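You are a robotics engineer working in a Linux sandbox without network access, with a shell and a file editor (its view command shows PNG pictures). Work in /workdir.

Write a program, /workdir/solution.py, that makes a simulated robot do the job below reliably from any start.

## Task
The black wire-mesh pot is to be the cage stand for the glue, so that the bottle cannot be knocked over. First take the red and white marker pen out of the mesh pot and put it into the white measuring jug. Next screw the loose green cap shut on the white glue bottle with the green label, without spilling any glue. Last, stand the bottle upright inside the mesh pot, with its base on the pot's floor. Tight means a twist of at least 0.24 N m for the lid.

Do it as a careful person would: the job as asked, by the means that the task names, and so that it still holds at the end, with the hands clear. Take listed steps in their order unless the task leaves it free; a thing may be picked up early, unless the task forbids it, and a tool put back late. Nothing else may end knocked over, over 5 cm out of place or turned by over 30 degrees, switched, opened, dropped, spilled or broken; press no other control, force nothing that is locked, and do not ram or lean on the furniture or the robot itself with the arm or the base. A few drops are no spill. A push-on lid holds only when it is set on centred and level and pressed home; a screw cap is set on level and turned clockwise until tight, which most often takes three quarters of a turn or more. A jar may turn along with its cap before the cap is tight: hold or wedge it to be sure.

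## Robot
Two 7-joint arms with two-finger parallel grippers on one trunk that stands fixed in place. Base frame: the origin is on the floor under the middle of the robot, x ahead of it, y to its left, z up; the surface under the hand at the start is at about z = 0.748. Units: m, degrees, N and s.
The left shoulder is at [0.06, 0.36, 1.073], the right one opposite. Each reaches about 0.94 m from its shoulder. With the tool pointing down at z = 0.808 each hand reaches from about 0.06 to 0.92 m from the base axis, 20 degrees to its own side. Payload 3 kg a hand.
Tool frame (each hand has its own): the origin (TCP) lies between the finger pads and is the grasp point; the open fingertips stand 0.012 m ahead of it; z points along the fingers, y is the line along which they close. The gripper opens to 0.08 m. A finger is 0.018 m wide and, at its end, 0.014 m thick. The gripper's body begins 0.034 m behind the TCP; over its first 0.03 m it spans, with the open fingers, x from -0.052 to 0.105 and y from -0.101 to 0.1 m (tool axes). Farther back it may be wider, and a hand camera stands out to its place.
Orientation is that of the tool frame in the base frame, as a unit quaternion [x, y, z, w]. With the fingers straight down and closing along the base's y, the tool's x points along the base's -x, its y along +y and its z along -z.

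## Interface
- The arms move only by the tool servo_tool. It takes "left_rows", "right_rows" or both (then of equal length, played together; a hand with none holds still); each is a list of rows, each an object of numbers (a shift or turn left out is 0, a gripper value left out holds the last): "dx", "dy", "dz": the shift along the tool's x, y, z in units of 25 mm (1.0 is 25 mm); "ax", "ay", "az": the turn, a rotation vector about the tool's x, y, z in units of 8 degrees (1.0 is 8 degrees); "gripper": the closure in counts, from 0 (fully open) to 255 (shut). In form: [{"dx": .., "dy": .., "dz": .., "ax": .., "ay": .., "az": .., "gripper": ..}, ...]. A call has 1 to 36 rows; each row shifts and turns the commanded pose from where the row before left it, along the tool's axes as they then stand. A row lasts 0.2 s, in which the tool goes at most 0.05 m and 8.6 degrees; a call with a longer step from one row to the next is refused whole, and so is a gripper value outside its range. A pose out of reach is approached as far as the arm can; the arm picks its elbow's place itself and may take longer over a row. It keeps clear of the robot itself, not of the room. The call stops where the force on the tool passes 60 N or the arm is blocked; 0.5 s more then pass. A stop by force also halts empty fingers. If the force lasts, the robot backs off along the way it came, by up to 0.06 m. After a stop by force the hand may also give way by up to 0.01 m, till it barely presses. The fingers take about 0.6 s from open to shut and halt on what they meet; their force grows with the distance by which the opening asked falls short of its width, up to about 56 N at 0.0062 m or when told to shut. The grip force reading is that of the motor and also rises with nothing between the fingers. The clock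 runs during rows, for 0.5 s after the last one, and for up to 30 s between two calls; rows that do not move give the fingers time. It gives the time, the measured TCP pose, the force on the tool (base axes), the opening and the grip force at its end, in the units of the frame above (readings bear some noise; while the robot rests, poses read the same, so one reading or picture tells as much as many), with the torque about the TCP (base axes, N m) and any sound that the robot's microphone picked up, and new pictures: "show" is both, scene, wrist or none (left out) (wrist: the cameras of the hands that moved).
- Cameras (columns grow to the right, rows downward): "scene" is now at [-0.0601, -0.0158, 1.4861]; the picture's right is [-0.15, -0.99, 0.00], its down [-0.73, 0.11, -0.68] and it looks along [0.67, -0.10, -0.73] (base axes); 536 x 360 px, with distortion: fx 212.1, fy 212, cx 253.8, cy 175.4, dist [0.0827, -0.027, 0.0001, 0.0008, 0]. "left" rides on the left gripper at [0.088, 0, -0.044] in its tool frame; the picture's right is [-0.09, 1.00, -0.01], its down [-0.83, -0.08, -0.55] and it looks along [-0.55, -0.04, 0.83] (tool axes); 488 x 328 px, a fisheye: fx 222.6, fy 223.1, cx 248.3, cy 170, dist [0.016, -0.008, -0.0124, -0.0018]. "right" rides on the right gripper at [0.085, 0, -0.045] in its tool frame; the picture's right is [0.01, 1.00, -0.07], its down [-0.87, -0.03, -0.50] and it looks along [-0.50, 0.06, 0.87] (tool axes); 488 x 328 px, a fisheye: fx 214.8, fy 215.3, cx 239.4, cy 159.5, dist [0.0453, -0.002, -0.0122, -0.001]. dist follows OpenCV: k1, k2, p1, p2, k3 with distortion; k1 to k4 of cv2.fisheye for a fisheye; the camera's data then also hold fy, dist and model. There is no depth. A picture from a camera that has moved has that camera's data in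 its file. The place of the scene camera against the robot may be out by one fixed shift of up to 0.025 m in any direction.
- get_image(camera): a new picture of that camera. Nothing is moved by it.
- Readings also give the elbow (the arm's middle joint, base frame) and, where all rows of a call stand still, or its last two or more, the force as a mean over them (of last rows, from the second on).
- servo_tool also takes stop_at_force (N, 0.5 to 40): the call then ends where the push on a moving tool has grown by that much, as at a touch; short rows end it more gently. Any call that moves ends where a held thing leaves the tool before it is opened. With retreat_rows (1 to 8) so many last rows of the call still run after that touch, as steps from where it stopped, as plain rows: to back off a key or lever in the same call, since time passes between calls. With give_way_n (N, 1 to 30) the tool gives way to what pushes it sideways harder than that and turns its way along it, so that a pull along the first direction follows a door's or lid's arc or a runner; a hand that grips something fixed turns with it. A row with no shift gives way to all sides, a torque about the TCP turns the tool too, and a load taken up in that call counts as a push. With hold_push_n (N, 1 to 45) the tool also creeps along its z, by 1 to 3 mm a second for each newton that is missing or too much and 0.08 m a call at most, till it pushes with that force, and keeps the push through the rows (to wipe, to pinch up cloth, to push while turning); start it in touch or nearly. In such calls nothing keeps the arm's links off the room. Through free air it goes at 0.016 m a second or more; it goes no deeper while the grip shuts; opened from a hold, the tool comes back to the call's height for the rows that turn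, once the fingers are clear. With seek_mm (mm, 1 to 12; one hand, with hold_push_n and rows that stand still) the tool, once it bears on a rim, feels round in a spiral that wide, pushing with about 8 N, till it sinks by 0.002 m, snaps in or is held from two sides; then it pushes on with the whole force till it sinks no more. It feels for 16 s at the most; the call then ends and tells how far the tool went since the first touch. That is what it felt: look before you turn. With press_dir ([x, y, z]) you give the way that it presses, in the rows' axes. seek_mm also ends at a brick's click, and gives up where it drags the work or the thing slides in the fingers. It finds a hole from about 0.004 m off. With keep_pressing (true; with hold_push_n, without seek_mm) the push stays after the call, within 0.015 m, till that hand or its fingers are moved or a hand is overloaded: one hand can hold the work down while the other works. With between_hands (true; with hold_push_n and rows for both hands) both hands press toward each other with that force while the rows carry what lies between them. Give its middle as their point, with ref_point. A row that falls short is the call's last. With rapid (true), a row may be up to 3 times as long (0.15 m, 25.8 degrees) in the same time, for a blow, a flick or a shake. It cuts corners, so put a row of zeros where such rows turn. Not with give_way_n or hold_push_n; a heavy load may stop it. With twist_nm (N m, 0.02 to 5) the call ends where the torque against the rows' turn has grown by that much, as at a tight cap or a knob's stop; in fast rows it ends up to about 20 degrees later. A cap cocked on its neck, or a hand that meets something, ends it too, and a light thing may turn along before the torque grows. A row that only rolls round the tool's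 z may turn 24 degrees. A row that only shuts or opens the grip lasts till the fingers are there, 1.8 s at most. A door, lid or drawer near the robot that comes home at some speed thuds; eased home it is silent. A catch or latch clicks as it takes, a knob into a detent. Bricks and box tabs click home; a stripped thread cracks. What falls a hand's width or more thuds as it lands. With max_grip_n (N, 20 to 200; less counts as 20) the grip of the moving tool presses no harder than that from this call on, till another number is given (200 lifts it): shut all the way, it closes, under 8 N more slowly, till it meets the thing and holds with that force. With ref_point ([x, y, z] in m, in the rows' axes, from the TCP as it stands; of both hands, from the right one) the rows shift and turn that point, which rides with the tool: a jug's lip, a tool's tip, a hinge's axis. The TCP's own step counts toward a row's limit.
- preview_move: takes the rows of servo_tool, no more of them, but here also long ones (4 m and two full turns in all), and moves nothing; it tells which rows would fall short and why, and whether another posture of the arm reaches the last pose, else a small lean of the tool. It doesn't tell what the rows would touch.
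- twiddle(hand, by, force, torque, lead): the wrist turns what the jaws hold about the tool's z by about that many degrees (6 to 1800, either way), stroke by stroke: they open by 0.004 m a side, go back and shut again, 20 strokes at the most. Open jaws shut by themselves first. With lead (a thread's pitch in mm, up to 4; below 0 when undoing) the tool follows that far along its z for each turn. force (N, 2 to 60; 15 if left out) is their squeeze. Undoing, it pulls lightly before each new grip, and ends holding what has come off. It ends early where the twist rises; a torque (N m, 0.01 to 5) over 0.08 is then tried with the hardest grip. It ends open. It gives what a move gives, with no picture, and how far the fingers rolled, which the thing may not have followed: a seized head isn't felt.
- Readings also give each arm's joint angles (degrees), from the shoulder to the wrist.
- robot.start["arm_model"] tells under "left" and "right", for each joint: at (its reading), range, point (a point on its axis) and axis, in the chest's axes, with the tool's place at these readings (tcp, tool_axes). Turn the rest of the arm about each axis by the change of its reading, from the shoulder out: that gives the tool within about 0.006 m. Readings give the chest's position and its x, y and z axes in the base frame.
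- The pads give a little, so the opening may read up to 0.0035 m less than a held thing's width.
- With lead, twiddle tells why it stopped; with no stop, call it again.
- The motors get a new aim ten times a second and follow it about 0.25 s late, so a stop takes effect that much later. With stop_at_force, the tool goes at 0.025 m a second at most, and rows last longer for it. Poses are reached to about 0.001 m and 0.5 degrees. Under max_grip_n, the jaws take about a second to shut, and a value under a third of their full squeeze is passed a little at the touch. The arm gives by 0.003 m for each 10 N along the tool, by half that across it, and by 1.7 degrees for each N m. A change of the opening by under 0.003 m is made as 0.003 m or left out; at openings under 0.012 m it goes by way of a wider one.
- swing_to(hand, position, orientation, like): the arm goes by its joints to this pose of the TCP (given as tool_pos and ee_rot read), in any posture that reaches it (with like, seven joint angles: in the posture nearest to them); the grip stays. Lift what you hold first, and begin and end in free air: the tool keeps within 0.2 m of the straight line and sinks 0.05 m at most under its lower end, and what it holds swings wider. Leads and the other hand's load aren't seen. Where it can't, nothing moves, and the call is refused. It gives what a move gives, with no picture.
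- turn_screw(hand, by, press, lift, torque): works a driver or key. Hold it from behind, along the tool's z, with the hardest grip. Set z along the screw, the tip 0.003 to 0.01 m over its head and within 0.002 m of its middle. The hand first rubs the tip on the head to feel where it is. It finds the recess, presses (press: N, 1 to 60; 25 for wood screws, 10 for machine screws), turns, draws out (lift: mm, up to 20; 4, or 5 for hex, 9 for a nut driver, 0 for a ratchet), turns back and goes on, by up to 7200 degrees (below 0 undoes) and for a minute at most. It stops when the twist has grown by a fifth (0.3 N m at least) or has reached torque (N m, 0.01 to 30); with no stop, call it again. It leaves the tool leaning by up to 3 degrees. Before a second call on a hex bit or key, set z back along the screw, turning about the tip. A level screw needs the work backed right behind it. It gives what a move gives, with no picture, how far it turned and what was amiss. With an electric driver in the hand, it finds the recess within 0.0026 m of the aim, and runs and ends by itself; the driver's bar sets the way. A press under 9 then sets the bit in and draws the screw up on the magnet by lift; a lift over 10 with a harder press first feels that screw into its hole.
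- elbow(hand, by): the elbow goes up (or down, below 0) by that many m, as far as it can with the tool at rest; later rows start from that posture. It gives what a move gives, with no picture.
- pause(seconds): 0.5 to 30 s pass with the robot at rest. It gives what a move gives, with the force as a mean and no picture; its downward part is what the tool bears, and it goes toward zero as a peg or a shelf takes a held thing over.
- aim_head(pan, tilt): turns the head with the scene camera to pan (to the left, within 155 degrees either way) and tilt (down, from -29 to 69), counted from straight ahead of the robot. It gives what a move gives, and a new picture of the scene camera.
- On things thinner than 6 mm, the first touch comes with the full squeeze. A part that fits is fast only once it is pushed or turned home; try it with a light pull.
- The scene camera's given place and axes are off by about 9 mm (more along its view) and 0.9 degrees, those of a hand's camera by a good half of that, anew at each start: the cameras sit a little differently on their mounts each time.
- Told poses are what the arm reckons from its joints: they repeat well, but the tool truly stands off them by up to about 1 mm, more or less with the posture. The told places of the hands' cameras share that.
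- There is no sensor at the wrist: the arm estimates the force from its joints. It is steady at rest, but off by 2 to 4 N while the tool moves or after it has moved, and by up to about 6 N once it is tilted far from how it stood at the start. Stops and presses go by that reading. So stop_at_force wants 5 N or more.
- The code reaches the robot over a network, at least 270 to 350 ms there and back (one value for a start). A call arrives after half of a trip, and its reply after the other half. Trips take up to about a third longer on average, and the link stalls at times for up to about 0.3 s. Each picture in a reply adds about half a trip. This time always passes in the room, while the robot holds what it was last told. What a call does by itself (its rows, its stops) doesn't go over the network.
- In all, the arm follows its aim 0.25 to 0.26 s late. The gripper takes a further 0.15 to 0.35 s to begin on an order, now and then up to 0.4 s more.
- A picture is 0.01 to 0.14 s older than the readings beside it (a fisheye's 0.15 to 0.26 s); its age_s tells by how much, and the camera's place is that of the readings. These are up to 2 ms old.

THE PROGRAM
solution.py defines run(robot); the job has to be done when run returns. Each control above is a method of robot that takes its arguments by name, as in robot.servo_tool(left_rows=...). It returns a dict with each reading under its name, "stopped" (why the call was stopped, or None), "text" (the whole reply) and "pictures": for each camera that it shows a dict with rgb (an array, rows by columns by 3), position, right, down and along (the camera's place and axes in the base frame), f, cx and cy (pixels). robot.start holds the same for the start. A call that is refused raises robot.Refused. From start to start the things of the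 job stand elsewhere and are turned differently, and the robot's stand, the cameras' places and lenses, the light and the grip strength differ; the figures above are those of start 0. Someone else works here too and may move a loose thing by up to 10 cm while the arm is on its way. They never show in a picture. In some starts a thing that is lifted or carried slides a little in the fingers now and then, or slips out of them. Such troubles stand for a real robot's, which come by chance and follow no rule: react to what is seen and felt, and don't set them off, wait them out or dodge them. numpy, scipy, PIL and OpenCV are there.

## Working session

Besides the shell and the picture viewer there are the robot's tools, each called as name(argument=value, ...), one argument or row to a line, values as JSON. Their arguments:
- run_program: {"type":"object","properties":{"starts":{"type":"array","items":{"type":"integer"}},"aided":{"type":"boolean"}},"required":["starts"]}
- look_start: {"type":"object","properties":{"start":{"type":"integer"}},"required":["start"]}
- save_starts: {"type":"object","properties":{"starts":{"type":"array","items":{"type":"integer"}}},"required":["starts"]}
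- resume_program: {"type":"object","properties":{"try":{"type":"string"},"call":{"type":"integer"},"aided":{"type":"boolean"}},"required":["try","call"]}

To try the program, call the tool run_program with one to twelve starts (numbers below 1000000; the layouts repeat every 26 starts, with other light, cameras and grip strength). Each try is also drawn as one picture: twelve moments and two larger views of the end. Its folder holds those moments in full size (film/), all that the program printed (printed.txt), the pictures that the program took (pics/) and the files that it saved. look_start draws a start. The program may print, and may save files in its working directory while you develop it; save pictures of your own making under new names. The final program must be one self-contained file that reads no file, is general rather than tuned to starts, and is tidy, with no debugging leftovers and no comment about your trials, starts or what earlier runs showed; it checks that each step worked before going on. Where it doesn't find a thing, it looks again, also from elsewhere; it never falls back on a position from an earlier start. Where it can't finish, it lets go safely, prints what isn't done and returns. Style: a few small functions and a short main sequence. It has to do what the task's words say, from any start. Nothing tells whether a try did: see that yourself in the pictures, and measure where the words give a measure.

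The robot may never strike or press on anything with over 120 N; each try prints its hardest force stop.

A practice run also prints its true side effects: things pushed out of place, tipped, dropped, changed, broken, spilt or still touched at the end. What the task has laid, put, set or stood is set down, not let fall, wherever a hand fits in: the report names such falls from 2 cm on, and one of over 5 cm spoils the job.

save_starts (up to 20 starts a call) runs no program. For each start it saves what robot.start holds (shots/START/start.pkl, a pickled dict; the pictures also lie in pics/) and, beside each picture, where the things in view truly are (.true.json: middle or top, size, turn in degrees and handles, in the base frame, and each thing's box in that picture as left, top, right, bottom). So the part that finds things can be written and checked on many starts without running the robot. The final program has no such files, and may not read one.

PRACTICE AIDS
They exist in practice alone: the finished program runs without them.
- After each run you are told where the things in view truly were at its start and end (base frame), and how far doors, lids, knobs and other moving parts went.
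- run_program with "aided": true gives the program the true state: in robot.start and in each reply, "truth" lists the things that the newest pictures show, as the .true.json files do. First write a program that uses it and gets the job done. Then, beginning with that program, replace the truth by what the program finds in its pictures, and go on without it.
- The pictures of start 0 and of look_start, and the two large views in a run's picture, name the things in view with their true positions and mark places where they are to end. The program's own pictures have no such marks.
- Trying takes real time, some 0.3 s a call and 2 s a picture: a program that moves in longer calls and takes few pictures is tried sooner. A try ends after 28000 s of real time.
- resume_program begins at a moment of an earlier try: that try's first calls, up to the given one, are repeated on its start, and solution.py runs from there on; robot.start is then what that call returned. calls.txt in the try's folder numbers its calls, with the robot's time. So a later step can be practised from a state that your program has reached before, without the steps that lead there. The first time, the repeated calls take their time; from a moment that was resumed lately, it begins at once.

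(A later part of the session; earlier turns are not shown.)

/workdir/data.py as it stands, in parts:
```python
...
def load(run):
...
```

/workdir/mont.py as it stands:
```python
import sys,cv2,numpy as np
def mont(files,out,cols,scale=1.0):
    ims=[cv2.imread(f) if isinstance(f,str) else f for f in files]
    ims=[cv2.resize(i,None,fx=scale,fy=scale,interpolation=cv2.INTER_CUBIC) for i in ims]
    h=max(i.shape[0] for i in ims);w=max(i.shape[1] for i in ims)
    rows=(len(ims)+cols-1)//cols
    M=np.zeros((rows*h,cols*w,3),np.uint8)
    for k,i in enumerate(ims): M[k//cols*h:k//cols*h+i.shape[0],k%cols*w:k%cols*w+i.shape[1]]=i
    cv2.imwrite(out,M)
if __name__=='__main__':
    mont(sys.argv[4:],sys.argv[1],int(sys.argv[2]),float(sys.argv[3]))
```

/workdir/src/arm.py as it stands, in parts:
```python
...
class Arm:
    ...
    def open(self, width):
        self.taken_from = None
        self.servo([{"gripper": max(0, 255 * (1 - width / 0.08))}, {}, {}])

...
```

View /workdir/v/a.png

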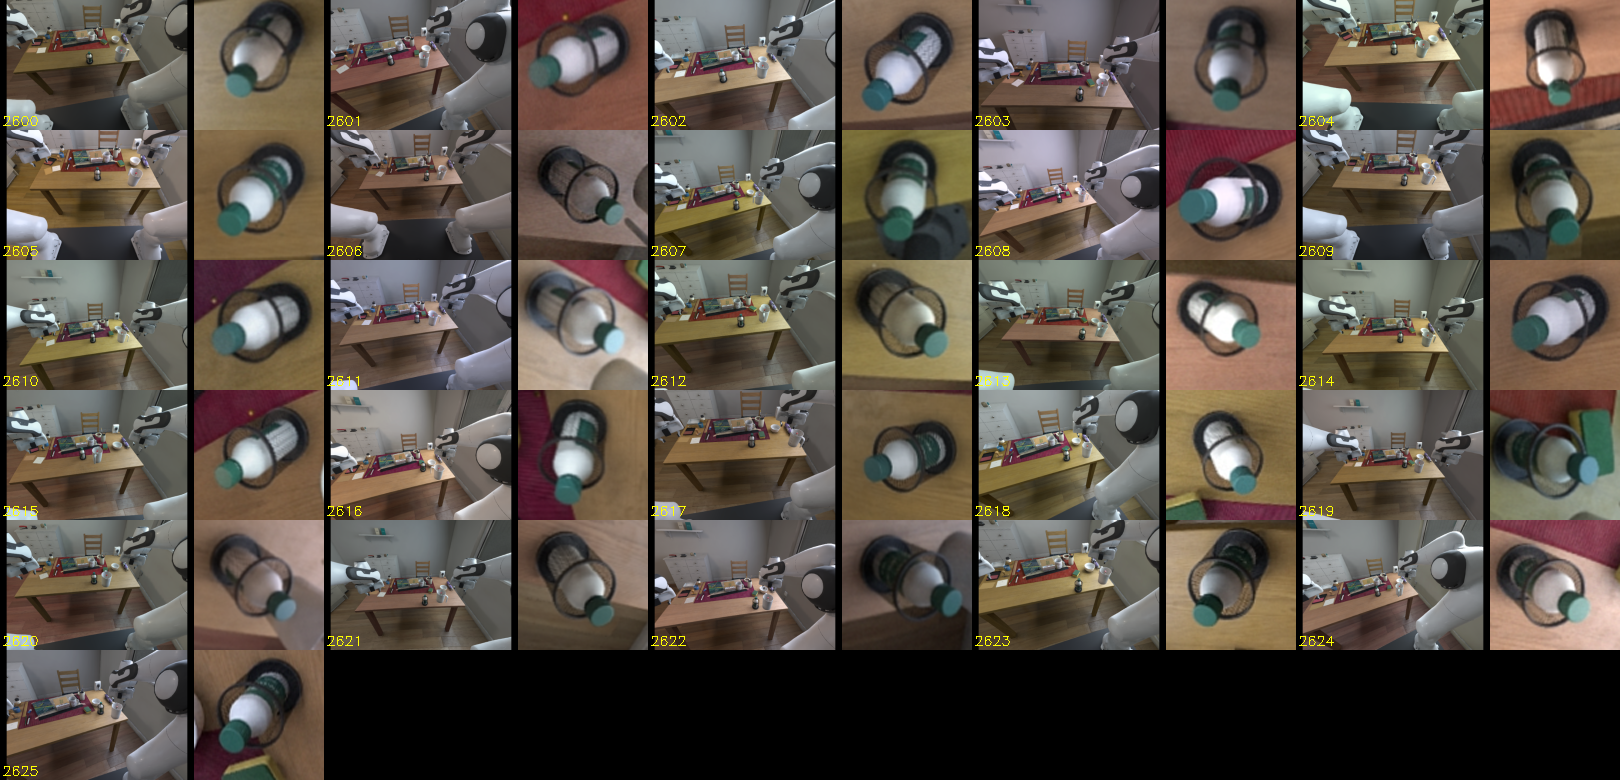

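View /workdir/runs/032_start2610/film.png

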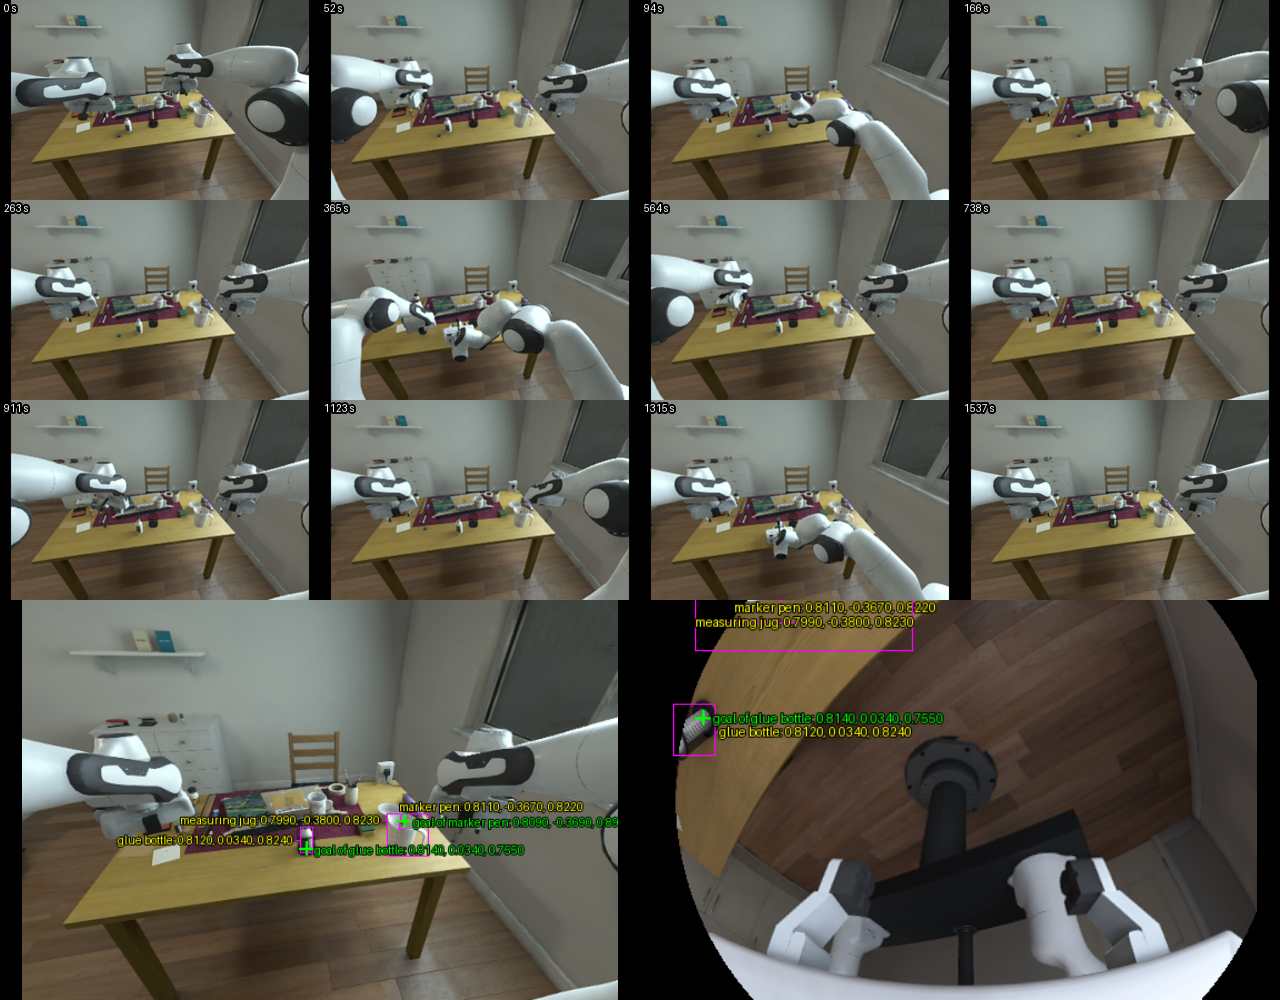

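```bash
cd /workdir && python - <<'E'
from data import *
import json,os
F=sorted(glob.glob('runs/032_start2610/pics/*left.json'),key=lambda f:int(os.path.basename(f).split('_')[0]))
F=[f for f in F if json.load(open(f))['position'][2]<0.94];print([(os.path.basename(f),json.load(open(f))['position']) for f in F])
mont([f[:-4]+'png' for f in F[1:7]],'v/a.png',3,0.9)
E
```

```text
[('205_left.json', [0.7892, 0.3099, 0.8583]), ('280_left.json', [0.8011, 0.5369, 0.8246]), ('344_left.json', [0.8013, 0.5377, 0.8256]), ('406_left.json', [0.8226, 0.342, 0.8247]), ('468_left.json', [0.7681, 0.5274, 0.8245]), ('527_left.json', [0.7224, 0.4798, 0.8242]), ('594_left.json', [0.869, 0.4958, 0.8541]), ('659_left.json', [0.867, 0.4595, 0.8581])]
```

View /workdir/v/a.png

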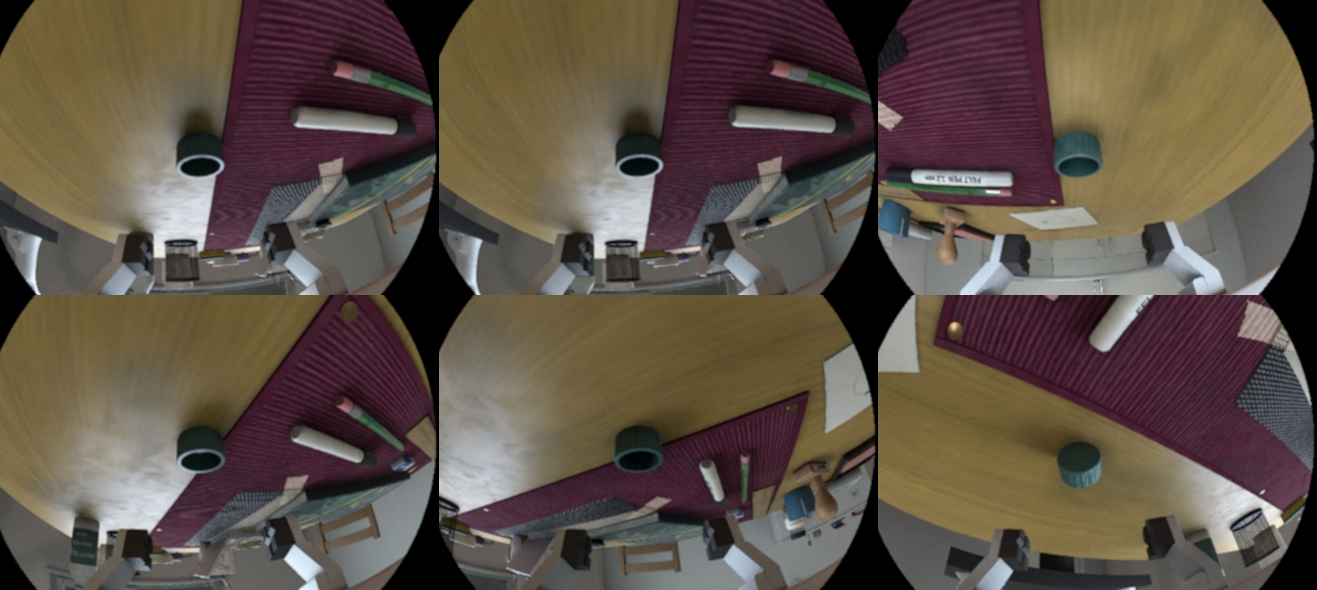

